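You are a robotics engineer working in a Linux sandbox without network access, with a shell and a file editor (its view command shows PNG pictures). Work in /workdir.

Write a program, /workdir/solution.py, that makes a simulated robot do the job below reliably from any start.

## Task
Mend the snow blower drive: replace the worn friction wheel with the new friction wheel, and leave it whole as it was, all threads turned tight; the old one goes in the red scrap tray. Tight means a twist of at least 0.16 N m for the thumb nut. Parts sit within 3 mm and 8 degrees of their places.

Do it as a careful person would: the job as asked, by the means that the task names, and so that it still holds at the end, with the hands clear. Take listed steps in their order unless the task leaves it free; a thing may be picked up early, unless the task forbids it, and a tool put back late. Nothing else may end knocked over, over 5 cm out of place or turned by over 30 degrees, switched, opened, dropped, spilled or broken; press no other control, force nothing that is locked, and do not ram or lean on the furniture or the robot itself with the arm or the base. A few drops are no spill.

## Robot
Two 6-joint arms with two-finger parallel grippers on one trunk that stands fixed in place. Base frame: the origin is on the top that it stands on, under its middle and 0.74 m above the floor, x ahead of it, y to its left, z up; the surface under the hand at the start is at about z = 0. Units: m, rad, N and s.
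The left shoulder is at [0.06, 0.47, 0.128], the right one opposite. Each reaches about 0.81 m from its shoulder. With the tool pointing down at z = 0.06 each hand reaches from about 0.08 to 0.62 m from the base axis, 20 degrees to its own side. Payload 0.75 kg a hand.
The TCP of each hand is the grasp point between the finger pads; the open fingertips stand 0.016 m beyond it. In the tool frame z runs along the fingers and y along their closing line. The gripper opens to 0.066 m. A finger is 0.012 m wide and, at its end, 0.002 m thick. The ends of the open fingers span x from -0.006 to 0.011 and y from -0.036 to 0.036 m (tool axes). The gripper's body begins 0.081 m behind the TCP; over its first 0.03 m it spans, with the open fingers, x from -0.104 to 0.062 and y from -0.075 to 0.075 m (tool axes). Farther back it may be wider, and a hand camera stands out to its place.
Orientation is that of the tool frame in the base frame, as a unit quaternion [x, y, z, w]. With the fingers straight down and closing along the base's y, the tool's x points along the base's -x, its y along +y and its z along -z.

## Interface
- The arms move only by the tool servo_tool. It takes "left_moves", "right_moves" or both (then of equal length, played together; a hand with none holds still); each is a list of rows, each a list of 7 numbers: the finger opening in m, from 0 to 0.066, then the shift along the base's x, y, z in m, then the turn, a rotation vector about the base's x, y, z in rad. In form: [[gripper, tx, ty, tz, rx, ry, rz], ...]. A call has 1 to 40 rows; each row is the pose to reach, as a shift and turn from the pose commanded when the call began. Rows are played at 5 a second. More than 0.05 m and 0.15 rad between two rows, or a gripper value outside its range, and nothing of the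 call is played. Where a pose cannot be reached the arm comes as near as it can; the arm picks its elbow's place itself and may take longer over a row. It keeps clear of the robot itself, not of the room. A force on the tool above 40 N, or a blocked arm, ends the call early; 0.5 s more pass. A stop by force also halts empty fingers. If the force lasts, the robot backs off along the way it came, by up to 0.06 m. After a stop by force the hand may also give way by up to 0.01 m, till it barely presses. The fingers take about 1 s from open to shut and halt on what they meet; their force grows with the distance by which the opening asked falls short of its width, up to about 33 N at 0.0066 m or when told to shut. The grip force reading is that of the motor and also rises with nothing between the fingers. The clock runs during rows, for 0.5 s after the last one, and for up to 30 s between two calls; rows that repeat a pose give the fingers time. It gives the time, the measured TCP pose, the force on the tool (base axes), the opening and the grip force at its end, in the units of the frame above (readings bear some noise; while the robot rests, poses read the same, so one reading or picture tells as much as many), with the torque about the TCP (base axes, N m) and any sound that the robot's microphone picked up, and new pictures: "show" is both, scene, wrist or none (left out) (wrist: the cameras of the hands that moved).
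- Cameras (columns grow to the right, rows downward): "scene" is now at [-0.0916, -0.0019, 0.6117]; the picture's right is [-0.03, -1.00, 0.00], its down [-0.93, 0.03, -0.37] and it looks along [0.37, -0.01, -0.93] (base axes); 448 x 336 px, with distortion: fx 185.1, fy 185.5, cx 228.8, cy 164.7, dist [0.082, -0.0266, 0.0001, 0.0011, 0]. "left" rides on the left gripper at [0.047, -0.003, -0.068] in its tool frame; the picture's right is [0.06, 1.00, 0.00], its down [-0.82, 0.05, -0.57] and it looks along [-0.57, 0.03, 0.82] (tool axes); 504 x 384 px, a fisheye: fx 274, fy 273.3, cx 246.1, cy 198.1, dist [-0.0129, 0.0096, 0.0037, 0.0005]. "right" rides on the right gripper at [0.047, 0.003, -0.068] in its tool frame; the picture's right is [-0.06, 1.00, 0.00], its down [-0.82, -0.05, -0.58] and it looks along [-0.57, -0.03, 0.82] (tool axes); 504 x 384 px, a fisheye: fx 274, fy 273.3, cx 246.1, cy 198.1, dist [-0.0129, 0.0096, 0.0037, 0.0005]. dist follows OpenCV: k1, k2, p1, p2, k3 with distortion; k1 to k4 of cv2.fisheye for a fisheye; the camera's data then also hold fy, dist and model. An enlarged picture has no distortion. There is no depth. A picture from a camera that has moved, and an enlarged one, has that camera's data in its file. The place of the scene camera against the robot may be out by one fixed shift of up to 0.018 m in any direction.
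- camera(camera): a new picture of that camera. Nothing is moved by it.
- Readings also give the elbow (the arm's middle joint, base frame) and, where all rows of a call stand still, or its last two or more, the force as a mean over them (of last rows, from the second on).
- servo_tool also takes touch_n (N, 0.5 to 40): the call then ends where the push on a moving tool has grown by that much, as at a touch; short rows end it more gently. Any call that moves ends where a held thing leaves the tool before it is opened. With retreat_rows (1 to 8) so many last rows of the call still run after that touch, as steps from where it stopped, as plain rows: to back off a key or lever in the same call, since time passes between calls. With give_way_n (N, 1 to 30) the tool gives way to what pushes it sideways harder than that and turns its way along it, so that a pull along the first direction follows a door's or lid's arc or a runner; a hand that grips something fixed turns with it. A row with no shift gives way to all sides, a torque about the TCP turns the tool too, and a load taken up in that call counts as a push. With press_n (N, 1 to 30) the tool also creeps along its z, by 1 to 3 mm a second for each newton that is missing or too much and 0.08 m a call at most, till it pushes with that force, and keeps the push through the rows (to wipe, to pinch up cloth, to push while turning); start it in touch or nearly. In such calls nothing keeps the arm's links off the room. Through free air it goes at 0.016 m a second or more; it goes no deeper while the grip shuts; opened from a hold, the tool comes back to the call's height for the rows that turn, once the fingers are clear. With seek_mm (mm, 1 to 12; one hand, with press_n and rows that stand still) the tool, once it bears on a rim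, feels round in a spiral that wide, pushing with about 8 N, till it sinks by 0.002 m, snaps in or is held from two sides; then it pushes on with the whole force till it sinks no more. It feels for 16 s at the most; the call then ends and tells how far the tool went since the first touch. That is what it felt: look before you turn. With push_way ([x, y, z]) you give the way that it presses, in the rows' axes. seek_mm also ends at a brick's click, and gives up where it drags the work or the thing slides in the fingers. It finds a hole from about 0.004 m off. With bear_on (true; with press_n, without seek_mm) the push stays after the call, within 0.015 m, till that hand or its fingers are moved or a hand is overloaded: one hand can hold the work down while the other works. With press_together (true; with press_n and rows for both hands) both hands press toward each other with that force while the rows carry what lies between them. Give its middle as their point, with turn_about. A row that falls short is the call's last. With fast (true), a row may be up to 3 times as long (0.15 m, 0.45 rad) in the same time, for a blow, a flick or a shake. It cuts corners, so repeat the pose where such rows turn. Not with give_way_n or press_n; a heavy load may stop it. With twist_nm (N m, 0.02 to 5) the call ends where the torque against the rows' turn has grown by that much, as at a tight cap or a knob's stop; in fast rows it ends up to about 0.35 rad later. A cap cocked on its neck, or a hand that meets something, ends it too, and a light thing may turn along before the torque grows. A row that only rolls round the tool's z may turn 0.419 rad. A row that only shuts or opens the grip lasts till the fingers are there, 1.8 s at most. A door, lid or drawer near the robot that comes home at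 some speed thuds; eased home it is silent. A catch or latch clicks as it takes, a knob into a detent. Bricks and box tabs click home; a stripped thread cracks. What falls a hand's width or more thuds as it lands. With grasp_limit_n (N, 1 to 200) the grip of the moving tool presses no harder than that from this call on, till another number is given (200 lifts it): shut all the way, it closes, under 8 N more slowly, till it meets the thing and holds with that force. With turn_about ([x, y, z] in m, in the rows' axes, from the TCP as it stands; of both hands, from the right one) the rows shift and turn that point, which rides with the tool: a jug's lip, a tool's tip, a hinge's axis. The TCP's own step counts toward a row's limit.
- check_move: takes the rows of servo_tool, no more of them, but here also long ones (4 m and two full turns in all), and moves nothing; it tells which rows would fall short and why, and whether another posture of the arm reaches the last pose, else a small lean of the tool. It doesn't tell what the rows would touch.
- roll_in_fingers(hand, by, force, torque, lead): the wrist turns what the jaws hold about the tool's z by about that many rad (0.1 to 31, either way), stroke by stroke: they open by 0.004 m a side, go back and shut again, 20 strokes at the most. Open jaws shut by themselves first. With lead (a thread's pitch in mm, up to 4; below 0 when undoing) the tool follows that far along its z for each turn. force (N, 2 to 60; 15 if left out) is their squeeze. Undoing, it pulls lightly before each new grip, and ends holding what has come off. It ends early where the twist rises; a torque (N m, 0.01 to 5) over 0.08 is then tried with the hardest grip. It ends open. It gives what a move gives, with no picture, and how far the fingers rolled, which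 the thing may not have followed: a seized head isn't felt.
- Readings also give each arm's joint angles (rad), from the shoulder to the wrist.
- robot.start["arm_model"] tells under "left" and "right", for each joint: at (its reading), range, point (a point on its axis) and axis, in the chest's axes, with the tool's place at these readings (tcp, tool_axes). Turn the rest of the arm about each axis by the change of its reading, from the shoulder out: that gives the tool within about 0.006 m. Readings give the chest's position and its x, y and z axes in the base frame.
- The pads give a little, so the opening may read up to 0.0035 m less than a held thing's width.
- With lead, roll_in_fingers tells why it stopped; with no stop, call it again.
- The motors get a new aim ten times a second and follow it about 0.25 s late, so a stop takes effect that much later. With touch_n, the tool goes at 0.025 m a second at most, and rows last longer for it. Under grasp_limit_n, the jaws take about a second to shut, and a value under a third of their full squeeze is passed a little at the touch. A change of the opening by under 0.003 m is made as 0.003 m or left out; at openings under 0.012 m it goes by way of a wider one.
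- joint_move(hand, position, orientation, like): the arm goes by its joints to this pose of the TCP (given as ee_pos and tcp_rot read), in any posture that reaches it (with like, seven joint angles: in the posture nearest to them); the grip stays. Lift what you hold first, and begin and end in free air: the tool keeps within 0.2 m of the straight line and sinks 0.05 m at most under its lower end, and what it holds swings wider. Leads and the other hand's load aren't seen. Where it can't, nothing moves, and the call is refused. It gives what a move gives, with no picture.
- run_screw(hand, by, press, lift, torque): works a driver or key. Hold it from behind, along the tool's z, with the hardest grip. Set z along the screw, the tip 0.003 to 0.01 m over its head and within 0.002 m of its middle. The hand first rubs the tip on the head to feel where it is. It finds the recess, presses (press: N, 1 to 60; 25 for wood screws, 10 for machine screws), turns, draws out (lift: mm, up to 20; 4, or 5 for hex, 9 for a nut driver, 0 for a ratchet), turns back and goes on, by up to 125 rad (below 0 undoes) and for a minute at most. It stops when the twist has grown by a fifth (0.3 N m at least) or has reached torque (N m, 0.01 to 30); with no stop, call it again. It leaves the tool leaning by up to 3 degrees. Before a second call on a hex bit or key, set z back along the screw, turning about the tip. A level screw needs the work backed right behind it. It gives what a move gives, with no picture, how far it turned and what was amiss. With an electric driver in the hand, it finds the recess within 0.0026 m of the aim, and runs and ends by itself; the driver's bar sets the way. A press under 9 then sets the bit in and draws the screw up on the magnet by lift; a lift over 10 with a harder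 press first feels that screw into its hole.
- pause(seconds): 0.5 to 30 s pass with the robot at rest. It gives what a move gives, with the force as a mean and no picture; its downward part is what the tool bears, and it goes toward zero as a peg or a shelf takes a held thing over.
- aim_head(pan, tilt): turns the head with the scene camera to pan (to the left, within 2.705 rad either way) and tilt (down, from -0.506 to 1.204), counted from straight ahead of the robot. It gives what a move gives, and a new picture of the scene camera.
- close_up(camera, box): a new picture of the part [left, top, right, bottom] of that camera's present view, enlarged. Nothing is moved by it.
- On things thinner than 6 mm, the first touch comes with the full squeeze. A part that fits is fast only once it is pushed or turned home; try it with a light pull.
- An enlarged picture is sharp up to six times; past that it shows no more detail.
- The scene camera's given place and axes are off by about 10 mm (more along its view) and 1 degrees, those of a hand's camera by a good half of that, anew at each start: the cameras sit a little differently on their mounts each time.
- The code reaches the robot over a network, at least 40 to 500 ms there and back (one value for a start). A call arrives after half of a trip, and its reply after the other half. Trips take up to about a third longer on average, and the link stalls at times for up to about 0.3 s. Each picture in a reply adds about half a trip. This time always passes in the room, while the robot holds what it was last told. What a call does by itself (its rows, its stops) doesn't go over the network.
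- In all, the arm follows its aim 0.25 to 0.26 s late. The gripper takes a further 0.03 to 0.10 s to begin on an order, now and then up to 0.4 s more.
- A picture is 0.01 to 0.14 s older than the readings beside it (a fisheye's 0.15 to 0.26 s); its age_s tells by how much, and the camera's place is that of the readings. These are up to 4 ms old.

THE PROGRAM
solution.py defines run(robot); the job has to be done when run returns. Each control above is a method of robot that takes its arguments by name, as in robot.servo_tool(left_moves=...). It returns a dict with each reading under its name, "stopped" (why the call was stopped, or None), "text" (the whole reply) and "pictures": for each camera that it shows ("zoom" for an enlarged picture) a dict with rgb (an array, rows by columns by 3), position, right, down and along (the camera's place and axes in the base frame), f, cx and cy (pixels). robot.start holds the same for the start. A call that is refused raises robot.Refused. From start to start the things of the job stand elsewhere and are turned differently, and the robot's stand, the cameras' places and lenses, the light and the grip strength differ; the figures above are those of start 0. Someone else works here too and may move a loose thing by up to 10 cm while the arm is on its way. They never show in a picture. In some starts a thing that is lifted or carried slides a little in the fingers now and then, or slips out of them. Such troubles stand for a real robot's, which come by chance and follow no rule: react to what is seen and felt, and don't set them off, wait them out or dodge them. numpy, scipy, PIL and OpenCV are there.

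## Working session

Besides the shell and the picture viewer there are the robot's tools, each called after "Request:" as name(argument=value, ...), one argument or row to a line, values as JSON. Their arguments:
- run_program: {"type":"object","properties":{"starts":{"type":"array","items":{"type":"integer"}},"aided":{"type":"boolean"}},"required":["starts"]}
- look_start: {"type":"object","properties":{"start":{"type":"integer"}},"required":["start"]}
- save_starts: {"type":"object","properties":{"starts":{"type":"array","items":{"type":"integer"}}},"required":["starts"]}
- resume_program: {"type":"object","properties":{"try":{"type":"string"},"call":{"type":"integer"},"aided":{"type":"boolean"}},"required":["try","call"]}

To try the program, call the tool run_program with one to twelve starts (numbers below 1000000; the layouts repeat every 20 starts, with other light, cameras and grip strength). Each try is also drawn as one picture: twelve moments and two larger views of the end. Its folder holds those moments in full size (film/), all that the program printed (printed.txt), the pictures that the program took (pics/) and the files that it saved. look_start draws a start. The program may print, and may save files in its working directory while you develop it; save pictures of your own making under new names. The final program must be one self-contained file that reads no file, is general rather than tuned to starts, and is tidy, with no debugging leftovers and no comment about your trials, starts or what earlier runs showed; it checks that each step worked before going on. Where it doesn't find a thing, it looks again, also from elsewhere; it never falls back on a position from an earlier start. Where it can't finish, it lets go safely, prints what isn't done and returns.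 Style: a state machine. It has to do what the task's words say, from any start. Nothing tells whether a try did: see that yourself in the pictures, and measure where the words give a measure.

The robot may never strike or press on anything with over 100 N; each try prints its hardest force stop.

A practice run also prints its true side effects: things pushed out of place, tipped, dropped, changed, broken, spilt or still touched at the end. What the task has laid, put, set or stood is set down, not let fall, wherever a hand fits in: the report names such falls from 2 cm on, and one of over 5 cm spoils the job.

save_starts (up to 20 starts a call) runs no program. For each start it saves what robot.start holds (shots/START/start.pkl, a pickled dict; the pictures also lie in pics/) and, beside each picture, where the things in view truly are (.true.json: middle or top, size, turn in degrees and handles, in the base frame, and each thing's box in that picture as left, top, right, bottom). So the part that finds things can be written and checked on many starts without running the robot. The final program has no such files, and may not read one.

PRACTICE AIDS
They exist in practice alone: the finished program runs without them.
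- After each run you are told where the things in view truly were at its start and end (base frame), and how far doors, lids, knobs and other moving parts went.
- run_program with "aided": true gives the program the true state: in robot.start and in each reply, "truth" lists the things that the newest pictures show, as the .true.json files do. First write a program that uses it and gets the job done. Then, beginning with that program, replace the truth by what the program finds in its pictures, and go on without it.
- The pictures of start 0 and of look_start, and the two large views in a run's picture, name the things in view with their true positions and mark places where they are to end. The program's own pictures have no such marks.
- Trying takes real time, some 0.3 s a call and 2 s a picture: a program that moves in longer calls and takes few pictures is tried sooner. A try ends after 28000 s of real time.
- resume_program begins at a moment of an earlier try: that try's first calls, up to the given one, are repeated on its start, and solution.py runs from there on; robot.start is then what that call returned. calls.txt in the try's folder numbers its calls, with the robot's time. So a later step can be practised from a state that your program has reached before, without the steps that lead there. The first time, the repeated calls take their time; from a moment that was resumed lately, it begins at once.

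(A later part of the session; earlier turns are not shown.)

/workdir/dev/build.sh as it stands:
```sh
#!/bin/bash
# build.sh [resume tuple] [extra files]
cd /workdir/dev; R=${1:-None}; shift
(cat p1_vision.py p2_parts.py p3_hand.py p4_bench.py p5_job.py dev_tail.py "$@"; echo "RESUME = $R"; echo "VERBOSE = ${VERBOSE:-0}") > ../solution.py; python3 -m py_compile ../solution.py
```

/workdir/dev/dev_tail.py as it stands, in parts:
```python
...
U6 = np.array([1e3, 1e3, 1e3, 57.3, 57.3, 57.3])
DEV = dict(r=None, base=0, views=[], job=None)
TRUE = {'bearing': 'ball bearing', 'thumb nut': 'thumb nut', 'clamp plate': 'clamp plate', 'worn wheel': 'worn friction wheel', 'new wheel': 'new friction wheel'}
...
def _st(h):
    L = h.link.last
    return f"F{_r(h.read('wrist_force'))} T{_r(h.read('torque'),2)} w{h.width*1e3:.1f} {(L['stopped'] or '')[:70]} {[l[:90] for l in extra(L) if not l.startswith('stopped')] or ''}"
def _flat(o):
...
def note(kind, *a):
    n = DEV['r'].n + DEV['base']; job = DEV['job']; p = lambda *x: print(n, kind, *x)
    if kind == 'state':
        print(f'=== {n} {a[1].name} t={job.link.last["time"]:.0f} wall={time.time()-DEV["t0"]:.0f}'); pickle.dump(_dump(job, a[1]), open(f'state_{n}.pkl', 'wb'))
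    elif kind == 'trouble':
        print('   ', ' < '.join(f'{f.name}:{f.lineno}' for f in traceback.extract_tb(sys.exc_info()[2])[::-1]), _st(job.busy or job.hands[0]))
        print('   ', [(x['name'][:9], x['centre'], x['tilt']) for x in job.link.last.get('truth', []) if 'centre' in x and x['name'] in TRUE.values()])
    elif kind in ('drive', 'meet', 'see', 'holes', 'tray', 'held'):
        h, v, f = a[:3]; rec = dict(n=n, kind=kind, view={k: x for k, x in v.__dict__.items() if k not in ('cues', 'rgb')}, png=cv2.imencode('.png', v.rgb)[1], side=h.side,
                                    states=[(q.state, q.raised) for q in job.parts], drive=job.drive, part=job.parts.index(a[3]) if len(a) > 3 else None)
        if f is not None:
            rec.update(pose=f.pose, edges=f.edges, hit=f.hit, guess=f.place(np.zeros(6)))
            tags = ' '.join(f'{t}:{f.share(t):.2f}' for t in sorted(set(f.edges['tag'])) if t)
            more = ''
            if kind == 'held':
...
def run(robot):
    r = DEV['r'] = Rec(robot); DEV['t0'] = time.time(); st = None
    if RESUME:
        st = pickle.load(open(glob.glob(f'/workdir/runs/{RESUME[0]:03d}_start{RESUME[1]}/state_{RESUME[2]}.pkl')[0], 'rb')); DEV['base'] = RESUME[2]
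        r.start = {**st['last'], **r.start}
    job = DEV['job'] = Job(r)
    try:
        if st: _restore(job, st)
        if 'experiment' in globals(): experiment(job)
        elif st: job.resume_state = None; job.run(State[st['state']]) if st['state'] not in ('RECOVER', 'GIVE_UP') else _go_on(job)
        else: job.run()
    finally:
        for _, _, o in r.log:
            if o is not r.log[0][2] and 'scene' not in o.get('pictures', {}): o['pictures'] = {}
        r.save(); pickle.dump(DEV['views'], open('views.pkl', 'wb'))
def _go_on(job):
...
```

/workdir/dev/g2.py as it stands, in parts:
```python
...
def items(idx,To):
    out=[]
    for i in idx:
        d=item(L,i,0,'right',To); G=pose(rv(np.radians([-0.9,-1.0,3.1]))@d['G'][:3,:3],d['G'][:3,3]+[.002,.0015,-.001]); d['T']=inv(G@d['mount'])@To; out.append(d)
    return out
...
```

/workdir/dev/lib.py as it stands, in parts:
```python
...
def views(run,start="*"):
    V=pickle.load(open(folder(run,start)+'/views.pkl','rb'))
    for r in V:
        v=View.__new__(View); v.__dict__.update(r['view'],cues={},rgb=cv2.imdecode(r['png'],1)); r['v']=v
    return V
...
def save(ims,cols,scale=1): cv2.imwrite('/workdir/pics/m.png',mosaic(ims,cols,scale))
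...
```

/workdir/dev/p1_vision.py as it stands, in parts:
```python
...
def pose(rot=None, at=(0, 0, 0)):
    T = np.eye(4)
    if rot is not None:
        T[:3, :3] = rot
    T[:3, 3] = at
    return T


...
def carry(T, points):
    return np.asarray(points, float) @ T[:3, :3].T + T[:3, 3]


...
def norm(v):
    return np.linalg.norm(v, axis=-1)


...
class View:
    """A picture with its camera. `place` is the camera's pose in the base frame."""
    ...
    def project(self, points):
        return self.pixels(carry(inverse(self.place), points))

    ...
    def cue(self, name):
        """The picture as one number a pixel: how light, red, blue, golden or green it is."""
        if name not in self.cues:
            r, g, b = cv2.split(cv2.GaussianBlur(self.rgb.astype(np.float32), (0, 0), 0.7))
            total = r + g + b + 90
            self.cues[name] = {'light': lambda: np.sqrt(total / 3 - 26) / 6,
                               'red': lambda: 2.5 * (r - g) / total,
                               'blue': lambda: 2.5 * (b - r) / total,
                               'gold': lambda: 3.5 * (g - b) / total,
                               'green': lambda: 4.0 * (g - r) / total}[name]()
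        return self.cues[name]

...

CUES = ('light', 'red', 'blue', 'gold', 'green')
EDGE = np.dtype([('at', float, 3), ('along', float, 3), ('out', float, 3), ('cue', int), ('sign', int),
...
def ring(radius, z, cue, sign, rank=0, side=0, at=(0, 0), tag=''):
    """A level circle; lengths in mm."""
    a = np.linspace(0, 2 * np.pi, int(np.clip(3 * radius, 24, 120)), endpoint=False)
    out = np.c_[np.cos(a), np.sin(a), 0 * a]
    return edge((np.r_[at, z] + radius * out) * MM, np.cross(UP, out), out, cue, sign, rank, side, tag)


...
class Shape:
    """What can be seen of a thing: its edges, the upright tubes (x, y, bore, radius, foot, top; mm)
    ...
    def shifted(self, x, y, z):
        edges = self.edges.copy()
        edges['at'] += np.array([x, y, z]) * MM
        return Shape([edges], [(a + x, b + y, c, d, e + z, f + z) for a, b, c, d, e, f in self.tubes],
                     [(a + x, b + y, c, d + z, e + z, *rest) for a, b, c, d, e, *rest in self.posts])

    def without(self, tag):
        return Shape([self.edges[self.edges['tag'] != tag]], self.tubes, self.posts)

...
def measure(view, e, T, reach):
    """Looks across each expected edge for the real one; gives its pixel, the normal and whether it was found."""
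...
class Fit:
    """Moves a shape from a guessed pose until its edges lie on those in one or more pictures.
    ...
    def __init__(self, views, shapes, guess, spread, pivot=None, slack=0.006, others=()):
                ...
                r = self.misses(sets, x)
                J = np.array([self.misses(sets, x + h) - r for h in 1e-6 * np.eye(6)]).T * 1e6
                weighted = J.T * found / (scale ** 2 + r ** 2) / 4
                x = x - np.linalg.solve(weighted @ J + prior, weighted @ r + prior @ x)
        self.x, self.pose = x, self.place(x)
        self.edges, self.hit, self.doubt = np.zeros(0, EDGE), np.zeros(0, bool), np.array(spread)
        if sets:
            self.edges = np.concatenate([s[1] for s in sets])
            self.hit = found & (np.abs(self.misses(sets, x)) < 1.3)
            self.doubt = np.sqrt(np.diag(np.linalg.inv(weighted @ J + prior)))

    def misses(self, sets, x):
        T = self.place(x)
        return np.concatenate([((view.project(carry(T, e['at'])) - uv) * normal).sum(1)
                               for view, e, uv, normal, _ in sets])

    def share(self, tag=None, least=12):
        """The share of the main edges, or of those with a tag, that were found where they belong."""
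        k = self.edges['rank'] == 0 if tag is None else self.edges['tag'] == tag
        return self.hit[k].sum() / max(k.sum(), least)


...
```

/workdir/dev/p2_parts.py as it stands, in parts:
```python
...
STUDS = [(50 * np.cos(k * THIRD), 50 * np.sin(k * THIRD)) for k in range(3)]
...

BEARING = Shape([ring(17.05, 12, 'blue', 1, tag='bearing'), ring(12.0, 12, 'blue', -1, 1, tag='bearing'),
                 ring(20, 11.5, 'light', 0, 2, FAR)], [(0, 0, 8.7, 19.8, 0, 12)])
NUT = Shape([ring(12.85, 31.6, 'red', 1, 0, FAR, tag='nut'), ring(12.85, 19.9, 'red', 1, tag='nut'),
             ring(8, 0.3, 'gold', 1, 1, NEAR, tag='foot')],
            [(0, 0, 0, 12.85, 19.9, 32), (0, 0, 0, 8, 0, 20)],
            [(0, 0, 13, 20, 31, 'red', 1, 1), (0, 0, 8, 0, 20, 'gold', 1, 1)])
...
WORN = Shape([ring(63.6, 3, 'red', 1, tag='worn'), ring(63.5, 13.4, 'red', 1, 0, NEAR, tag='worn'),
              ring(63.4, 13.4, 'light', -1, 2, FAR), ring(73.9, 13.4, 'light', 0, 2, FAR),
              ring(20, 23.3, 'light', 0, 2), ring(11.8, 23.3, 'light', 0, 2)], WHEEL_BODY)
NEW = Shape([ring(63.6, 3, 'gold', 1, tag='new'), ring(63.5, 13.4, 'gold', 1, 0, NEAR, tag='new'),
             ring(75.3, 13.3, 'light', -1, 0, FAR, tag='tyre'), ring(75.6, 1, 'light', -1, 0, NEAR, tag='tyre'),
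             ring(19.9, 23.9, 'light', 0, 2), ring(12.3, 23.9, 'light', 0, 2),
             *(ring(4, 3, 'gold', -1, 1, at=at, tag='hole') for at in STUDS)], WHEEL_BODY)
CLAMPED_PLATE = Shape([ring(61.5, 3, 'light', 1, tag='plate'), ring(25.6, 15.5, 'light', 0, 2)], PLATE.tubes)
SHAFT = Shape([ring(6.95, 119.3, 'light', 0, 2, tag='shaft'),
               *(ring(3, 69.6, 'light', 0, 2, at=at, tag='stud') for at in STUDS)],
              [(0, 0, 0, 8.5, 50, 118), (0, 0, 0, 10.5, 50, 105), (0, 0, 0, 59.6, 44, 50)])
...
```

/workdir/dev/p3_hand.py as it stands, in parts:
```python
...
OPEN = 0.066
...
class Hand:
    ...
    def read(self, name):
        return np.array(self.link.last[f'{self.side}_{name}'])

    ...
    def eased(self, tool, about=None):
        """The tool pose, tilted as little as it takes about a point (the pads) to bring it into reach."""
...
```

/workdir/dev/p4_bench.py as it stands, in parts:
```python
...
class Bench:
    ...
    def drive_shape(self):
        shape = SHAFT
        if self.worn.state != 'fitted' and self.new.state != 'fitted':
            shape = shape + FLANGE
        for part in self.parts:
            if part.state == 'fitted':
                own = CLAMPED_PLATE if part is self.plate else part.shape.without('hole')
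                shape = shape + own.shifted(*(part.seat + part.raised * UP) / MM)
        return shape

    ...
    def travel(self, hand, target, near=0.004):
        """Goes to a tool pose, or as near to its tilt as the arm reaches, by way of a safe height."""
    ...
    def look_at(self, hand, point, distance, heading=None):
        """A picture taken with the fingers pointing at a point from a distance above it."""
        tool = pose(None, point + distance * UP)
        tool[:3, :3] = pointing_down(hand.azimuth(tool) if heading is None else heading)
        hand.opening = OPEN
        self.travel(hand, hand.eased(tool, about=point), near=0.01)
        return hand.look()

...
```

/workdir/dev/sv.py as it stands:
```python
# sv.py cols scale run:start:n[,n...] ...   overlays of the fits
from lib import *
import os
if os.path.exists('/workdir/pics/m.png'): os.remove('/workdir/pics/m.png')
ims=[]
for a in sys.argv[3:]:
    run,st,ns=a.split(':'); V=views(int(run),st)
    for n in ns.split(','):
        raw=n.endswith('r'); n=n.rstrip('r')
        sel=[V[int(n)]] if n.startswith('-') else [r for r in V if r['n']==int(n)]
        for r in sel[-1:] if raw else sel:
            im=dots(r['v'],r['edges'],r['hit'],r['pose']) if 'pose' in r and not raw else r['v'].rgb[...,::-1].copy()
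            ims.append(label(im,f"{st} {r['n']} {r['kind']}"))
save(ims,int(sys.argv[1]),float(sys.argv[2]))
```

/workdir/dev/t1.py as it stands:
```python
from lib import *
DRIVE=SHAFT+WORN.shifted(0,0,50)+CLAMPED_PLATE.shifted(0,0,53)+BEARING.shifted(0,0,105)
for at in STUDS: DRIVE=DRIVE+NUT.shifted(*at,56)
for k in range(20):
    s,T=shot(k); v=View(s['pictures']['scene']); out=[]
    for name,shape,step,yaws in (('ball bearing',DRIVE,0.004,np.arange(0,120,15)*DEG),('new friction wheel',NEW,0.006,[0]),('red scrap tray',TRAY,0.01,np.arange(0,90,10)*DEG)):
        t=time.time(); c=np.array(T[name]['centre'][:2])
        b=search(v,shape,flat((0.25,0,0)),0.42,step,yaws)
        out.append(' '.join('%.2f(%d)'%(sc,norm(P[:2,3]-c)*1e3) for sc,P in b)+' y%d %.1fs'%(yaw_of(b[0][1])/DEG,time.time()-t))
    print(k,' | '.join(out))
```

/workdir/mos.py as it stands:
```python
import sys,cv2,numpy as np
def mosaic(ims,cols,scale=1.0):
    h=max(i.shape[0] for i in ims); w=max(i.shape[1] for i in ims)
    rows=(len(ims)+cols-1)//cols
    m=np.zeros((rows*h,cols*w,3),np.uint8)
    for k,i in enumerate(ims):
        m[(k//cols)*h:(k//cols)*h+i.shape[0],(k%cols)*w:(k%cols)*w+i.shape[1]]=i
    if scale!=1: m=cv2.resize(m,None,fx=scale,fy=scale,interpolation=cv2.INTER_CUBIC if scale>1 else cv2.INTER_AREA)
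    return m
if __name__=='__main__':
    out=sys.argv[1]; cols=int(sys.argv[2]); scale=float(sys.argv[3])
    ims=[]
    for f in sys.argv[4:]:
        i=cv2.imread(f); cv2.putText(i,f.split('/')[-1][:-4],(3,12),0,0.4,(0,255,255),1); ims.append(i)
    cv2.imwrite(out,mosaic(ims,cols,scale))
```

Request:
run_program(
  starts=[0,4,5,8],
  aided=true,
)

```text
start 0: the program ran to its end; ended at 27 s after 14 calls; force stops 0; side effects: none; picture: runs/013_start0/film.png
truly, at the start (base frame, m): new friction wheel middle [0.067, -0.276, 0.012], turned 172.0 degrees; clamp plate middle [0.29, -0.1, 0.061], turned -90.0 degrees; thumb nut middle [0.34, -0.1, 0.073], turned -90.0 degrees; thumb nut middle [0.265, -0.057, 0.073], turned -90.0 degrees; thumb nut middle [0.265, -0.143, 0.073], turned -90.0 degrees; ball bearing middle [0.29, -0.1, 0.111], turned -90.0 degrees; worn friction wheel middle [0.29, -0.1, 0.062], turned -90.0 degrees; scrap top [0.28, 0.17, 0.004], turned -90.0 degrees; red scrap tray middle [0.28, 0.17, 0.013], turned -90.0 degrees; leaflet middle [0.534, 0.114, 0.133], turned -82.0 degrees
truly, at the end (base frame, m): new friction wheel middle [0.067, -0.276, 0.012], turned 172.0 degrees; clamp plate middle [0.29, -0.1, 0.061], turned -90.0 degrees; thumb nut middle [0.34, -0.1, 0.073], turned -90.0 degrees; thumb nut middle [0.265, -0.057, 0.073], turned -90.0 degrees; thumb nut middle [0.265, -0.143, 0.073], turned -90.0 degrees; ball bearing middle [0.29, -0.1, 0.111], turned -90.0 degrees; worn friction wheel middle [0.29, -0.1, 0.062], turned -90.0 degrees; scrap top [0.28, 0.17, 0.004], turned -90.0 degrees; red scrap tray middle [0.28, 0.17, 0.013], turned -90.0 degrees; leaflet middle [0.534, 0.114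, 0.133], turned -82.0 degrees
=== 0 SURVEY t=0 wall=0
11 scan drive 0.52 [0.284,-0.106]
13 go r [282.0,-105.0,190.0] tries 1 miss [-5.1,-2.2,-2.5,-0.4,0.3,-0.2] F[-2.2,-3.6,-1.2] T[0.02,-0.02,-0.02] w66.1  
14 meet r 0.52 bearing:0.70 foot:0.44 nut:0.62 plate:0.83 post:0.57 shaft:0.54 worn:0.06 x[10.8,0.3,1.5,0.8,1.1,8.1] err[0.0,0.0,0.0,0.0,0.0,0.0] z192 hd59
While trying to find the drive, the new wheel and the tray: the hand camera does not find the drive.
    meet_drive:832 < survey:1319 < run:1305 F[-2.2,-3.6,-1.2] T[0.02,-0.02,-0.02] w66.1  ['taken']
    [('new frict', [0.067, -0.276, 0.012], 0), ('clamp pla', [0.29, -0.1, 0.061], 0), ('thumb nut', [0.34, -0.1, 0.073], 0), ('thumb nut', [0.265, -0.057, 0.073], 0), ('thumb nut', [0.265, -0.143, 0.073], 0), ('ball bear', [0.29, -0.1, 0.111], 0), ('worn fric', [0.29, -0.1, 0.062], 0)]
=== 14 GIVE_UP t=26 wall=18
Not done: find the drive, the new wheel and the tray

start 4: the program ran to its end; ended at 50 s after 25 calls; force stops 0; side effects: none; picture: runs/013_start4/film.png
truly, at the start (base frame, m): new friction wheel middle [0.192, -0.284, 0.012], turned -155.0 degrees; clamp plate middle [0.24, 0.0, 0.061], turned -90.0 degrees; thumb nut middle [0.29, 0.0, 0.073], turned -90.0 degrees; thumb nut middle [0.215, 0.043, 0.073], turned -90.0 degrees; thumb nut middle [0.215, -0.043, 0.073], turned -90.0 degrees; ball bearing middle [0.24, 0.0, 0.111], turned -90.0 degrees; worn friction wheel middle [0.24, 0.0, 0.062], turned -90.0 degrees; scrap top [0.23, 0.27, 0.004], turned -90.0 degrees; leaflet middle [0.463, 0.149, 0.133], turned -88.0 degrees; red scrap tray middle [0.23, 0.27, 0.013], turned -90.0 degrees
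truly, at the end (base frame, m): new friction wheel middle [0.192, -0.284, 0.012], turned -155.0 degrees; clamp plate middle [0.24, 0.0, 0.061], turned -90.0 degrees; thumb nut middle [0.29, 0.0, 0.073], turned -90.0 degrees; thumb nut middle [0.215, 0.043, 0.073], turned -90.0 degrees; thumb nut middle [0.215, -0.043, 0.073], turned -90.0 degrees; ball bearing middle [0.24, 0.0, 0.111], turned -90.0 degrees; worn friction wheel middle [0.24, 0.0, 0.062], turned -90.0 degrees; scrap top [0.23, 0.27, 0.004], turned -90.0 degrees; leaflet middle [0.463, 0.149, 0.133], turned -88.0 degrees; red scrap tray middle [0.23, 0.27, 0.013], turned -90.0 degrees
=== 0 SURVEY t=0 wall=0
14 scan drive 0.61 [0.256,0.014]
17 go l [256.0,13.0,190.0] tries 1 miss [-1.7,0.4,1.6,-0.4,0.1,-0.2] F[-2.1,3.8,-3.0] T[-0.03,-0.04,0.05] w65.9  
18 meet l 0.62 bearing:0.63 foot:0.69 nut:0.73 plate:0.90 post:0.79 shaft:0.71 worn:0.25 x[-2.3,13.1,3.5,-0.6,-0.4,-8.4] err[0.0,0.0,0.0,0.0,0.0,0.0] z188 hd-67
24 go r [239.0,0.0,190.0] tries 1 miss [-0.2,-0.9,0.5,0.3,-0.2,-0.0] F[-2.3,-4.7,-2.1] T[0.04,-0.02,-0.03] w65.9  
25 meet r 0.54 bearing:0.48 foot:0.33 nut:0.59 plate:0.88 post:0.68 shaft:0.79 worn:0.25 x[3.6,-1.3,-0.2,-0.7,-2.4,-0.2] err[0.0,0.0,0.0,0.0,0.0,0.0] z190 hd69
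While trying to find the drive, the new wheel and the tray: the hand camera does not find the drive.
    meet_drive:832 < survey:1319 < run:1305 F[-2.3,-4.7,-2.1] T[0.04,-0.02,-0.03] w65.9  ['taken']
    [('new frict', [0.192, -0.284, 0.012], 0), ('clamp pla', [0.24, 0.0, 0.061], 0), ('thumb nut', [0.29, 0.0, 0.073], 0), ('thumb nut', [0.215, 0.043, 0.073], 0), ('thumb nut', [0.215, -0.043, 0.073], 0), ('ball bear', [0.24, 0.0, 0.111], 0), ('worn fric', [0.24, 0.0, 0.062], 0)]
=== 25 GIVE_UP t=50 wall=25
Not done: find the drive, the new wheel and the tray

start 5: the program ran to its end; ended at 29 s after 18 calls; force stops 0; side effects: none; picture: runs/013_start5/film.png
truly, at the start (base frame, m): new friction wheel middle [0.147, -0.174, 0.012], turned -158.0 degrees; clamp plate middle [0.29, 0.05, 0.061], turned -90.0 degrees; thumb nut middle [0.34, 0.05, 0.073], turned -90.0 degrees; thumb nut middle [0.265, 0.093, 0.073], turned -90.0 degrees; thumb nut middle [0.265, 0.007, 0.073], turned -90.0 degrees; ball bearing middle [0.29, 0.05, 0.111], turned -90.0 degrees; worn friction wheel middle [0.29, 0.05, 0.062], turned -90.0 degrees; scrap top [0.28, 0.32, 0.004], turned -90.0 degrees; red scrap tray middle [0.28, 0.32, 0.013], turned -90.0 degrees; leaflet middle [0.552, 0.269, 0.133], turned -89.0 degrees
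truly, at the end (base frame, m): new friction wheel middle [0.147, -0.174, 0.012], turned -158.0 degrees; clamp plate middle [0.29, 0.05, 0.061], turned -90.0 degrees; thumb nut middle [0.34, 0.05, 0.073], turned -90.0 degrees; thumb nut middle [0.265, 0.093, 0.073], turned -90.0 degrees; thumb nut middle [0.265, 0.007, 0.073], turned -90.0 degrees; ball bearing middle [0.29, 0.05, 0.111], turned -90.0 degrees; worn friction wheel middle [0.29, 0.05, 0.062], turned -90.0 degrees; scrap top [0.28, 0.32, 0.004], turned -90.0 degrees; red scrap tray middle [0.28, 0.32, 0.013], turned -90.0 degrees; leaflet middle [0.552, 0.269, 0.133], turned -89.0 degrees
=== 0 SURVEY t=0 wall=0
14 scan drive 0.47 [0.288,0.018]
17 go l [289.0,17.0,190.0] tries 1 miss [0.4,0.3,2.7,-0.2,-0.4,-0.1] F[-1.4,3.3,-0.9] T[0.0,-0.04,0.03] w65.9  
18 meet l 0.46 bearing:0.68 foot:0.25 nut:0.39 plate:0.91 post:0.68 shaft:0.29 worn:0.03 x[0.8,-0.7,2.5,-0.1,-0.9,-0.0] err[0.0,0.0,0.0,0.0,0.0,0.0] z187 hd-63
While trying to find the drive, the new wheel and the tray: the hand camera does not find the drive.
    meet_drive:832 < survey:1319 < run:1305 F[-1.4,3.3,-0.9] T[0.0,-0.04,0.03] w65.9  ['taken']
    [('new frict', [0.147, -0.174, 0.012], 0), ('clamp pla', [0.29, 0.05, 0.061], 0), ('thumb nut', [0.34, 0.05, 0.073], 0), ('thumb nut', [0.265, 0.093, 0.073], 0), ('thumb nut', [0.265, 0.007, 0.073], 0), ('ball bear', [0.29, 0.05, 0.111], 0), ('worn fric', [0.29, 0.05, 0.062], 0)]
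=== 18 GIVE_UP t=29 wall=20
Not done: find the drive, the new wheel and the tray

start 8: the program ran to its end; ended at 46 s after 25 calls; force stops 0; side effects: none; picture: runs/013_start8/film.png
truly, at the start (base frame, m): new friction wheel middle [0.335, -0.183, 0.012], turned -32.0 degrees; clamp plate middle [0.19, -0.05, 0.061], turned -90.0 degrees; thumb nut middle [0.24, -0.05, 0.073], turned -90.0 degrees; thumb nut middle [0.165, -0.007, 0.073], turned -90.0 degrees; thumb nut middle [0.165, -0.093, 0.073], turned -90.0 degrees; ball bearing middle [0.19, -0.05, 0.111], turned -90.0 degrees; worn friction wheel middle [0.19, -0.05, 0.062], turned -90.0 degrees; scrap top [0.18, 0.22, 0.004], turned -90.0 degrees; leaflet middle [0.425, 0.247, 0.133], turned -81.0 degrees; red scrap tray middle [0.18, 0.22, 0.013], turned -90.0 degrees
truly, at the end (base frame, m): new friction wheel middle [0.335, -0.183, 0.012], turned -32.0 degrees; clamp plate middle [0.19, -0.05, 0.061], turned -90.0 degrees; thumb nut middle [0.24, -0.05, 0.073], turned -90.0 degrees; thumb nut middle [0.165, -0.007, 0.073], turned -90.0 degrees; thumb nut middle [0.165, -0.093, 0.073], turned -90.0 degrees; ball bearing middle [0.19, -0.05, 0.111], turned -90.0 degrees; worn friction wheel middle [0.19, -0.05, 0.062], turned -90.0 degrees; scrap top [0.18, 0.22, 0.004], turned -90.0 degrees; red scrap tray middle [0.18, 0.22, 0.013], turned -90.0 degrees; leaflet middle [0.425, 0.247, 0.133], turned -81.0 degrees
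=== 0 SURVEY t=0 wall=0
14 scan drive 0.55 [0.168,-0.042]
17 go r [172.0,-41.0,190.0] tries 1 miss [-0.9,-1.3,0.1,0.2,-0.2,-0.5] F[-0.6,-4.1,-1.9] T[0.03,0.0,-0.06] w66.0  
18 meet r 0.62 bearing:0.83 foot:0.38 nut:0.58 plate:0.87 post:0.75 shaft:0.50 worn:0.31 x[0.5,-2.4,1.9,-0.7,-0.6,0.2] err[0.0,0.0,0.0,0.0,0.0,0.0] z190 hd76
24 go l [194.0,-49.0,190.0] tries 1 miss [-0.4,2.3,2.1,-0.7,-0.2,0.1] F[-1.7,4.5,-1.3] T[-0.01,-0.02,0.05] w66.0  
25 meet l 0.54 bearing:0.47 foot:0.59 nut:0.60 plate:0.84 post:0.62 shaft:0.62 worn:0.19 x[13.9,-1.7,1.0,-1.1,-2.3,-8.8] err[0.0,0.0,0.0,0.0,0.0,0.0] z188 hd-76
While trying to find the drive, the new wheel and the tray: the hand camera does not find the drive.
    meet_drive:832 < survey:1319 < run:1305 F[-1.7,4.5,-1.3] T[-0.01,-0.02,0.05] w66.0  ['taken']
    [('new frict', [0.335, -0.183, 0.012], 0), ('clamp pla', [0.19, -0.05, 0.061], 0), ('thumb nut', [0.24, -0.05, 0.073], 0), ('thumb nut', [0.165, -0.007, 0.073], 0), ('thumb nut', [0.165, -0.093, 0.073], 0), ('ball bear', [0.19, -0.05, 0.111], 0), ('worn fric', [0.19, -0.05, 0.062], 0)]
=== 25 GIVE_UP t=46 wall=25
Not done: find the drive, the new wheel and the tray
```

```bash
cd /workdir/dev; python3 sv.py 2 1.5 13:0:14 13:5:18 13:4:25r 13:8:25
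```

```text
(no output)
```

View /workdir/pics/m.png

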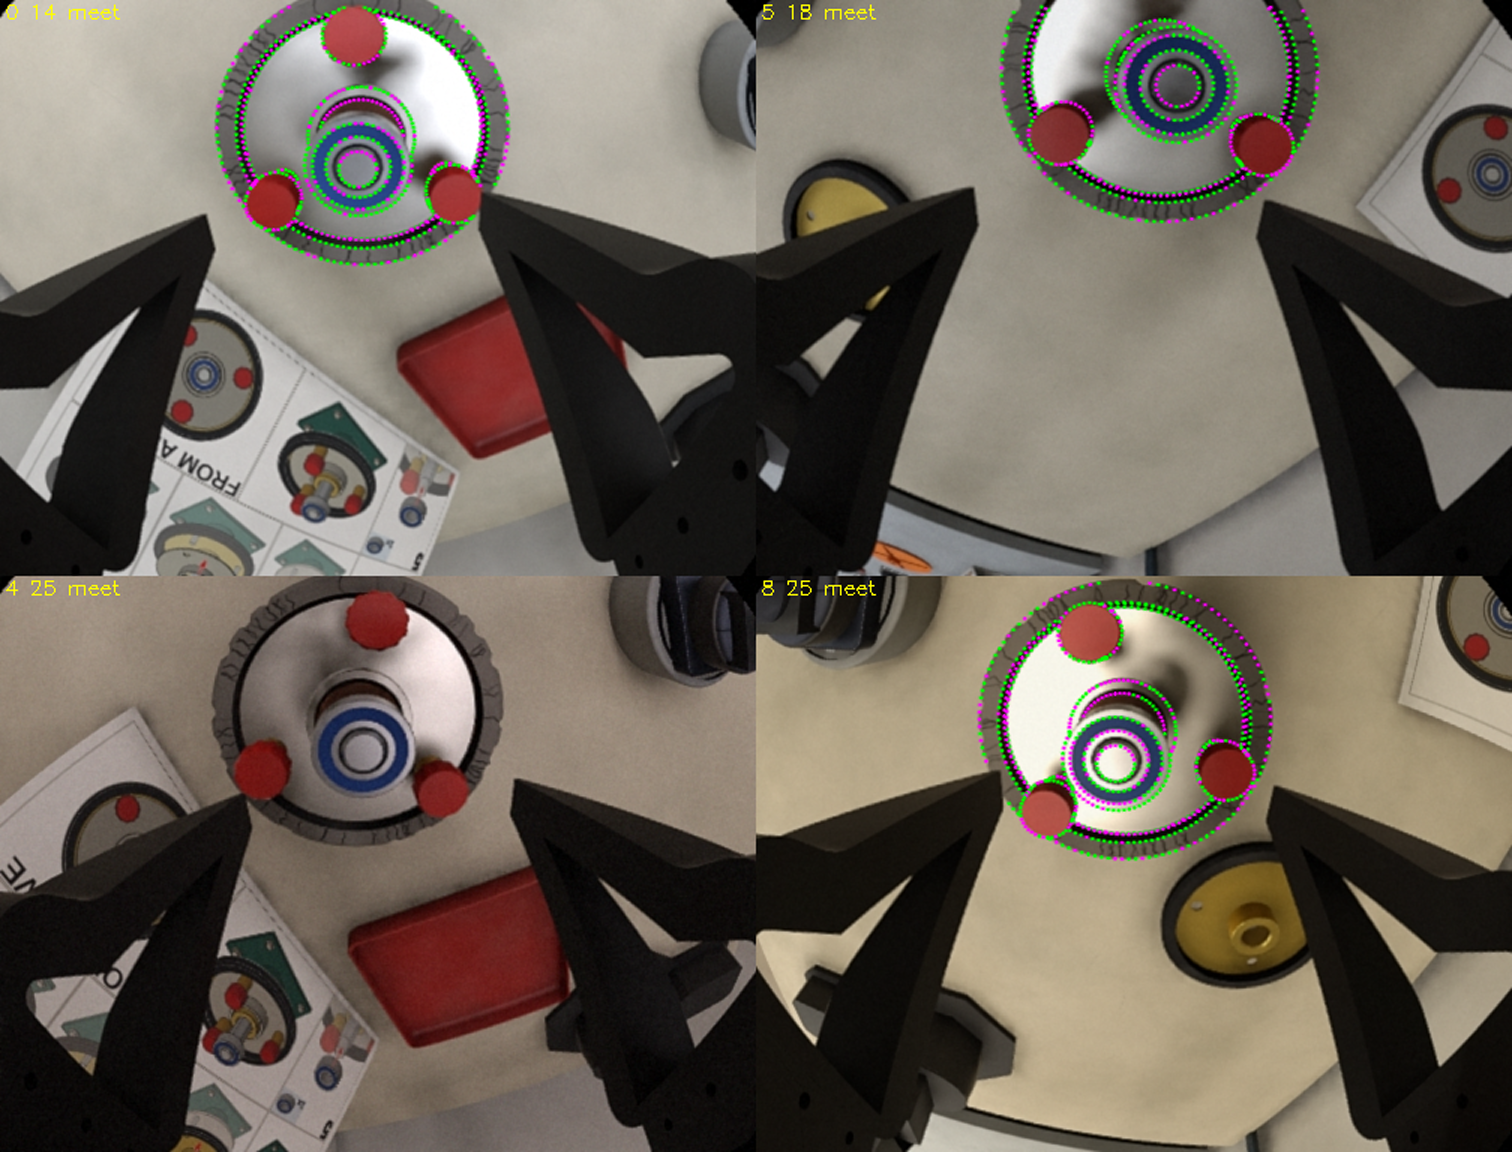

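```bash
cd /workdir/dev; cat > t5.py <<'E'
from lib import *
S=SHAFT+WORN.without('worn').shifted(0,0,50)+CLAMPED_PLATE.shifted(0,0,53)+BEARING.shifted(0,0,105)
for at in STUDS: S=S+NUT.shifted(*at,56)
R=[r for st in (0,4,5,8) for r in views(13,st)]
def mk(sig):
    def cue(self,name):
        if name not in self.cues:
            r, g, b = cv2.split(cv2.GaussianBlur(self.rgb.astype(np.float32), (0, 0), 0.7))
            t0=r+g+b+90; total = cv2.GaussianBlur(t0,(0,0),sig) if sig else t0
            self.cues[name] = {'light': lambda: np.sqrt(t0 / 3 - 26) / 6,'red': lambda: 2.5 * (r - g) / total,'blue': lambda: 2.5 * (b - r) / total,'gold': lambda: 3.5 * (g - b) / total}[name]()
        return self.cues[name]
    return cue
for sig in (0,3,6):
    View.cue=mk(sig); res={}
    sh=[]
    for r in R:
        v=r['v']; v.cues={}; f=Fit(v,S,r['pose'],[.003,.003,.003,.02,.02,.02]); sh.append(f.share())
        e=f.edges; uv,n,found=measure(v,e,f.pose,4); d=((uv-v.project(carry(f.pose,e['at'])))*n).sum(1)
        for i in np.where(found)[0]:
            c=e['at'][i]*1e3; rad=min(norm(c[:2]-np.array(s)) for s in STUDS) if e['tag'][i] in('nut','foot') else norm(c[:2])
            if e['tag'][i]!='post': res.setdefault((e['tag'][i],round(rad,1),round(c[2],1)),[]).append(d[i])
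    print(sig,np.round(sh,2))
    for k,x in sorted(res.items()): 
        if len(x)>10: print('  ',k,len(x),'%.2f %.2f'%(np.median(x),np.median(np.abs(x-np.median(x)))*1.5))
E
python3 t5.py
```

```text
0 [0.7  0.77 0.69 0.58 0.75 0.65]
   (np.str_(''), np.float64(20.0), np.float64(73.3)) 98 2.41 0.62
   (np.str_(''), np.float64(20.0), np.float64(116.5)) 149 -0.22 0.51
   (np.str_(''), np.float64(25.6), np.float64(68.5)) 184 0.57 1.20
   (np.str_(''), np.float64(63.4), np.float64(63.4)) 541 -0.10 0.25
   (np.str_(''), np.float64(73.9), np.float64(63.4)) 531 0.11 0.93
   (np.str_('bearing'), np.float64(12.0), np.float64(117.0)) 199 0.43 0.28
   (np.str_('bearing'), np.float64(17.0), np.float64(117.0)) 231 -0.68 0.50
   (np.str_('bearing'), np.float64(17.1), np.float64(117.0)) 44 -0.46 0.46
   (np.str_('foot'), np.float64(8.0), np.float64(56.3)) 70 0.92 0.63
   (np.str_('nut'), np.float64(12.8), np.float64(75.9)) 225 -0.24 0.62
   (np.str_('nut'), np.float64(12.8), np.float64(87.6)) 260 -0.13 0.61
   (np.str_('nut'), np.float64(12.9), np.float64(75.9)) 18 -1.09 0.76
   (np.str_('nut'), np.float64(12.9), np.float64(87.6)) 73 -0.35 0.60
   (np.str_('plate'), np.float64(61.5), np.float64(56.0)) 516 0.11 0.21
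   (np.str_('shaft'), np.float64(7.0), np.float64(119.3)) 125 0.40 0.64
3 [0.69 0.63 0.67 0.59 0.79 0.57]
   (np.str_(''), np.float64(20.0), np.float64(73.3)) 100 2.22 0.51
   (np.str_(''), np.float64(20.0), np.float64(116.5)) 152 -0.20 0.57
   (np.str_(''), np.float64(25.6), np.float64(68.5)) 182 0.57 1.09
   (np.str_(''), np.float64(63.4), np.float64(63.4)) 540 -0.12 0.25
   (np.str_(''), np.float64(73.9), np.float64(63.4)) 526 0.11 0.88
   (np.str_('bearing'), np.float64(12.0), np.float64(117.0)) 197 0.32 0.31
   (np.str_('bearing'), np.float64(17.0), np.float64(117.0)) 210 -0.54 0.53
   (np.str_('bearing'), np.float64(17.1), np.float64(117.0)) 41 -0.36 0.41
   (np.str_('foot'), np.float64(8.0), np.float64(56.3)) 54 1.06 0.63
   (np.str_('nut'), np.float64(12.8), np.float64(75.9)) 186 -0.23 0.58
   (np.str_('nut'), np.float64(12.8), np.float64(87.6)) 249 -0.21 0.47
   (np.str_('nut'), np.float64(12.9), np.float64(87.6)) 75 -0.43 0.43
   (np.str_('plate'), np.float64(61.5), np.float64(56.0)) 515 0.10 0.22
   (np.str_('shaft'), np.float64(7.0), np.float64(119.3)) 126 0.38 0.47
6 [0.71 0.72 0.68 0.66 0.82 0.67]
   (np.str_(''), np.float64(20.0), np.float64(73.3)) 96 2.44 0.60
   (np.str_(''), np.float64(20.0), np.float64(116.5)) 153 -0.17 0.55
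   (np.str_(''), np.float64(25.6), np.float64(68.5)) 183 0.51 1.22
   (np.str_(''), np.float64(63.4), np.float64(63.4)) 536 -0.09 0.24
   (np.str_(''), np.float64(73.9), np.float64(63.4)) 544 0.16 0.94
   (np.str_('bearing'), np.float64(12.0), np.float64(117.0)) 207 0.03 0.21
   (np.str_('bearing'), np.float64(17.0), np.float64(117.0)) 238 -0.35 0.25
   (np.str_('bearing'), np.float64(17.1), np.float64(117.0)) 43 -0.19 0.23
   (np.str_('foot'), np.float64(8.0), np.float64(56.3)) 54 1.16 0.49
   (np.str_('nut'), np.float64(12.8), np.float64(75.9)) 198 -0.22 0.53
   (np.str_('nut'), np.float64(12.8), np.float64(87.6)) 262 -0.29 0.42
   (np.str_('nut'), np.float64(12.9), np.float64(75.9)) 13 -0.48 0.93
   (np.str_('nut'), np.float64(12.9), np.float64(87.6)) 77 -0.47 0.31
   (np.str_('plate'), np.float64(61.5), np.float64(56.0)) 516 0.12 0.23
   (np.str_('shaft'), np.float64(7.0), np.float64(119.3)) 122 0.33 0.41
```

```bash
cd /workdir/dev; python3 - <<'E'
p=open('p1_vision.py').read()
p=p.replace('''            total = r + g + b + 90
            self.cues[name] = {'light': lambda: np.sqrt(total / 3 - 26) / 6,
                               'red': lambda: 2.5 * (r - g) / total,
                               'blue': lambda: 2.5 * (b - r) / total,
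                               'gold': lambda: 3.5 * (g - b) / total,
                               'green': lambda: 4.0 * (g - r) / total}[name]()''','''            around = cv2.GaussianBlur(r + g + b + 90, (0, 0), 6 if self.model == 'fisheye' else 1)
            self.cues[name] = {'light': lambda: np.sqrt((r + g + b) / 3 + 4) / 6,
                               'red': lambda: 2.5 * (r - g) / around,
                               'blue': lambda: 2.5 * (b - r) / around,
                               'gold': lambda: 3.5 * (g - b) / around}[name]()''')
p=p.replace("how light, red, blue, golden or green it is","how light, red, blue or golden it is").replace("CUES = ('light', 'red', 'blue', 'gold', 'green')","CUES = ('light', 'red', 'blue', 'gold')")
p=p.replace('''    def without(self, tag):
        return Shape([self.edges[self.edges['tag'] != tag]], self.tubes, self.posts)''','''    def without(self, *tags):
        return Shape([self.edges[~np.isin(self.edges['tag'], tags)]], self.tubes, self.posts)''')
p=p.replace("(np.abs(self.misses(sets, x)) < 1.3)","(np.abs(self.misses(sets, x)) < 1.5)")
open('p1_vision.py','w').write(p)
p=open('p2_parts.py').read()
p=p.replace("ring(20, 23.3, 'light', 0, 2), ring(11.8, 23.3, 'light', 0, 2)]","ring(20, 23.3, 'light', 0, 2, tag='hub'), ring(11.8, 23.3, 'light', 0, 2, tag='hub')]")
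p=p.replace("ring(19.9, 23.9, 'light', 0, 2), ring(12.3, 23.9, 'light', 0, 2),","ring(19.9, 23.9, 'light', 0, 2, tag='hub'), ring(12.3, 23.9, 'light', 0, 2, tag='hub'),")
p=p.replace("ring(17.05, 12,","ring(16.95, 12,")
open('p2_parts.py','w').write(p)
p=open('p4_bench.py').read()
p=p.replace('''        for part in self.parts:
            if part.state == 'fitted':
                own = CLAMPED_PLATE if part is self.plate else part.shape.without('hole')
''','''        hidden = ('hole', 'worn', 'new', 'hub') if self.plate.state == 'fitted' else ('hole',)
        for part in self.parts:
            if part.state == 'fitted':
                own = CLAMPED_PLATE if part is self.plate else part.shape.without(*hidden)
''')
p=p.replace('''        hand.opening = OPEN
        self.travel(hand, hand.eased(tool, about=point), near=0.01)''','''        hand.opening = OPEN
        self.travel(hand, hand.eased(tool @ pose(None, (0.2 * distance, 0, 0)), about=point), near=0.01)''')
open('p4_bench.py','w').write(p)
p=open('dev_tail.py').read()
p=p.replace("p = lambda *x: print(n, kind, *x)","p = lambda *x: print(n, kind, *x, file=NOTES, flush=True)")
p=p.replace('''        print(f'=== {n} {a[1].name} t={job.link.last["time"]:.0f} wall={time.time()-DEV["t0"]:.0f}'); pickle''','''        p(f'=== {a[1].name} t={job.link.last["time"]:.0f} wall={time.time()-DEV["t0"]:.0f}'); DEV['seq'].append(f'{n}:{a[1].name[:11]}'); pickle''')
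p=p.replace("DEV = dict(r=None,","NOTES = open('notes.txt', 'w')\nDEV = dict(seq=[], r=None,")
p=p.replace('''        print('   ', ' < '.join''','''        p(sys.exc_info()[1])
        print('   ', n, ' < '.join''')
p=p.replace('''        print('   ', [(x['name'][:9]''','''        p([(x['name'][:9]''')
p=p.replace("        r.save(); pickle","        print(*DEV['seq'], 'wall %.0f' % (time.time() - DEV['t0'])); r.save(); pickle")
p=p.replace("if not l.startswith('stopped')]","if not l.startswith(('stopped', 'taken'))]")
open('dev_tail.py','w').write(p)
E
VERBOSE=1 ./build.sh; python3 t1.py 2>&1 | tail -20
```

```text
0 0.52(8) 0.26(287) 0.23(43) y0 5.4s | 0.95(8) 0.38(622) 0.27(542) y0 0.2s | 0.96(0) 0.44(41) 0.41(39) y0 0.7s
1 0.48(4) 0.22(56) 0.20(56) y0 5.7s | 0.92(9) 0.31(290) 0.30(538) y0 0.3s | 0.84(22) 0.45(22) 0.38(60) y0 0.7s
2 0.49(14) 0.22(46) 0.21(68) y0 5.7s | 0.90(20) 0.31(399) 0.26(257) y0 0.3s | 0.99(22) 0.46(31) 0.43(22) y0 0.7s
3 0.51(27) 0.24(48) 0.22(37) y0 5.1s | 0.99(17) 0.36(169) 0.31(463) y0 0.3s | 0.90(19) 0.44(59) 0.43(20) y0 0.7s
4 0.60(18) 0.24(261) 0.24(52) y0 5.3s | 0.93(17) 0.29(562) 0.21(438) y0 0.3s | 1.00(14) 0.46(31) 0.44(31) y0 0.7s
5 0.52(30) 0.20(38) 0.19(210) y0 5.1s | 1.00(22) 0.41(259) 0.28(607) y0 0.3s | 0.76(50) 0.41(58) 0.39(70) y0 0.7s
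6 0.58(10) 0.28(195) 0.26(46) y0 5.4s | 0.89(9) 0.30(608) 0.27(469) y0 0.3s | 1.00(10) 0.45(41) 0.44(50) y0 0.7s
7 0.58(23) 0.24(46) 0.20(257) y0 5.7s | 0.97(22) 0.31(642) 0.27(503) y0 0.3s | 1.00(22) 0.46(36) 0.45(60) y0 0.7s
8 0.54(25) 0.25(34) 0.24(54) y0 5.5s | 0.93(29) 0.35(206) 0.25(483) y0 0.3s | 0.95(19) 0.43(59) 0.41(30) y0 0.7s
9 0.48(34) 0.21(29) 0.21(58) y0 5.6s | 0.97(32) 0.29(364) 0.23(567) y0 0.3s | 0.97(31) 0.44(70) 0.41(14) y0 0.7s
10 0.55(8) 0.25(49) 0.24(60) y0 5.2s | 0.93(7) 0.29(679) 0.28(305) y0 0.3s | 0.97(0) 0.44(39) 0.42(40) y0 0.7s
11 0.60(18) 0.25(351) 0.24(62) y0 5.6s | 0.89(23) 0.22(338) 0.21(753) y0 0.3s | 0.95(22) 0.46(53) 0.41(22) y0 0.7s
12 0.46(29) 0.19(300) 0.18(30) y0 5.9s | 0.94(29) 0.38(208) 0.22(223) y0 0.3s | 0.83(19) 0.43(59) 0.39(20) y0 0.7s
13 0.55(15) 0.23(67) 0.19(50) y0 5.6s | 1.00(10) 0.31(280) 0.25(533) y0 0.3s | 0.89(28) 0.45(28) 0.39(82) y0 0.7s
14 0.63(13) 0.26(205) 0.25(7) y0 5.4s | 0.90(7) 0.28(527) 0.27(389) y0 0.2s | 0.97(14) 0.47(50) 0.42(31) y0 0.6s
15 0.51(10) 0.26(354) 0.21(44) y0 4.9s | 0.86(13) 0.25(408) 0.20(530) y0 0.2s | 1.00(10) 0.44(41) 0.42(50) y0 0.6s
16 0.61(14) 0.29(62) 0.29(38) y0 5.0s | 0.97(18) 0.28(661) 0.25(525) y0 0.2s | 1.00(9) 0.44(41) 0.44(49) y0 0.6s
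17 0.55(12) 0.26(49) 0.25(64) y0 5.0s | 0.90(15) 0.25(562) 0.24(507) y0 0.2s | 0.99(14) 0.45(31) 0.44(50) y0 0.6s
18 0.57(21) 0.24(59) 0.24(75) y0 4.7s | 1.00(26) 0.34(314) 0.20(727) y0 0.2s | 0.93(28) 0.43(28) 0.41(63) y0 0.6s
19 0.55(18) 0.28(175) 0.26(63) y0 5.0s | 0.93(19) 0.31(546) 0.24(445) y0 0.3s | 0.96(20) 0.45(44) 0.41(19) y0 0.7s
```

Request:
run_program(
  starts=[0,5,8],
  aided=true,
)

```text
start 0: the program ran to its end; ended at 288 s after 128 calls; force stops 0; side effects: none; picture: runs/014_start0/film.png
truly, at the start (base frame, m): new friction wheel middle [0.067, -0.276, 0.012], turned 172.0 degrees; clamp plate middle [0.29, -0.1, 0.061], turned -90.0 degrees; thumb nut middle [0.34, -0.1, 0.073], turned -90.0 degrees; thumb nut middle [0.265, -0.057, 0.073], turned -90.0 degrees; thumb nut middle [0.265, -0.143, 0.073], turned -90.0 degrees; ball bearing middle [0.29, -0.1, 0.111], turned -90.0 degrees; worn friction wheel middle [0.29, -0.1, 0.062], turned -90.0 degrees; scrap top [0.28, 0.17, 0.004], turned -90.0 degrees; red scrap tray middle [0.28, 0.17, 0.013], turned -90.0 degrees; leaflet middle [0.534, 0.114, 0.133], turned -82.0 degrees
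truly, at the end (base frame, m): new friction wheel middle [0.067, -0.276, 0.012], turned 172.0 degrees; clamp plate middle [0.29, -0.1, 0.061], turned -90.0 degrees; thumb nut middle [0.355, -0.002, 0.017], turned 9.0 degrees; thumb nut middle [0.265, -0.057, 0.073], turned -90.0 degrees; thumb nut middle [0.265, -0.143, 0.073], turned -90.0 degrees; ball bearing middle [0.317, -0.268, 0.006], turned -115.0 degrees; worn friction wheel middle [0.29, -0.1, 0.062], turned -90.0 degrees; scrap top [0.28, 0.17, 0.004], turned -90.0 degrees; leaflet middle [0.534, 0.114, 0.133], turned -82.0 degrees; red scrap tray middle [0.28, 0.17, 0.013], turned -90.0 degrees
While trying to take the thumb nuts off: the fingers missed the thumb nut.
    128 turn_nut:1203 < unscrew:1217 < undo_nuts:1340 < run:1305 F[-1.5,-2.2,-1.9] T[0.0,-0.02,0.0] w34.9  
Not done: take the thumb nuts off
0:SURVEY 26:PULL_BEARIN 52:UNDO_NUTS 128:GIVE_UP wall 131

start 5: the program ran to its end; ended at 281 s after 150 calls; force stops 0; side effects: fw nut0 is still touched; picture: runs/014_start5/film.png
truly, at the start (base frame, m): new friction wheel middle [0.147, -0.174, 0.012], turned -158.0 degrees; clamp plate middle [0.29, 0.05, 0.061], turned -90.0 degrees; thumb nut middle [0.34, 0.05, 0.073], turned -90.0 degrees; thumb nut middle [0.265, 0.093, 0.073], turned -90.0 degrees; thumb nut middle [0.265, 0.007, 0.073], turned -90.0 degrees; ball bearing middle [0.29, 0.05, 0.111], turned -90.0 degrees; worn friction wheel middle [0.29, 0.05, 0.062], turned -90.0 degrees; scrap top [0.28, 0.32, 0.004], turned -90.0 degrees; red scrap tray middle [0.28, 0.32, 0.013], turned -90.0 degrees; leaflet middle [0.552, 0.269, 0.133], turned -89.0 degrees
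truly, at the end (base frame, m): new friction wheel middle [0.147, -0.174, 0.012], turned -158.0 degrees; clamp plate middle [0.29, 0.05, 0.061], turned -90.0 degrees; thumb nut middle [0.363, 0.542, 0.056], turned 51.0 degrees; thumb nut middle [0.265, 0.093, 0.073], turned -90.0 degrees; thumb nut middle [0.265, 0.007, 0.073], turned -90.0 degrees; ball bearing middle [0.328, 0.471, 0.006], turned 31.0 degrees; worn friction wheel middle [0.29, 0.05, 0.062], turned -90.0 degrees; scrap top [0.28, 0.32, 0.004], turned -90.0 degrees; red scrap tray middle [0.28, 0.32, 0.013], turned -90.0 degrees; leaflet middle [0.552, 0.269, 0.133], turned -89.0 degrees
While trying to take the thumb nuts off: the thumb nut does not lie in the fingers as it should.
    150 see_held:1014 < set_down:1069 < park:1088 < undo_nuts:1340 < run:1305 F[-0.1,-1.0,0.9] T[-0.01,-0.01,-0.03] w25.4  
Not done: take the thumb nuts off
0:SURVEY 31:PULL_BEARIN 59:UNDO_NUTS 150:GIVE_UP wall 139

start 8: the program ran to its end; ended at 292 s after 146 calls; force stops 0; side effects: fw nut0 is still touched; picture: runs/014_start8/film.png
truly, at the start (base frame, m): new friction wheel middle [0.335, -0.183, 0.012], turned -32.0 degrees; clamp plate middle [0.19, -0.05, 0.061], turned -90.0 degrees; thumb nut middle [0.24, -0.05, 0.073], turned -90.0 degrees; thumb nut middle [0.165, -0.007, 0.073], turned -90.0 degrees; thumb nut middle [0.165, -0.093, 0.073], turned -90.0 degrees; ball bearing middle [0.19, -0.05, 0.111], turned -90.0 degrees; worn friction wheel middle [0.19, -0.05, 0.062], turned -90.0 degrees; scrap top [0.18, 0.22, 0.004], turned -90.0 degrees; leaflet middle [0.425, 0.247, 0.133], turned -81.0 degrees; red scrap tray middle [0.18, 0.22, 0.013], turned -90.0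 degrees
truly, at the end (base frame, m): new friction wheel middle [0.335, -0.183, 0.012], turned -32.0 degrees; clamp plate middle [0.19, -0.05, 0.061], turned -90.0 degrees; thumb nut middle [0.243, -0.277, 0.058], turned -109.0 degrees; thumb nut middle [0.165, -0.007, 0.073], turned -90.0 degrees; thumb nut middle [0.165, -0.093, 0.073], turned -90.0 degrees; ball bearing middle [0.187, -0.224, 0.006], turned -110.0 degrees; worn friction wheel middle [0.19, -0.05, 0.062], turned -90.0 degrees; scrap top [0.18, 0.22, 0.004], turned -90.0 degrees; leaflet middle [0.425, 0.247, 0.133], turned -81.0 degrees; red scrap tray middle [0.18, 0.22, 0.013], turned -90.0 degrees
While trying to take the thumb nuts off: the thumb nut does not lie in the fingers as it should.
    146 see_held:1014 < set_down:1069 < park:1088 < undo_nuts:1340 < run:1305 F[-1.2,0.9,0.2] T[-0.05,0.0,0.01] w25.4  
Not done: take the thumb nuts off
0:SURVEY 29:PULL_BEARIN 56:UNDO_NUTS 146:GIVE_UP wall 140
```

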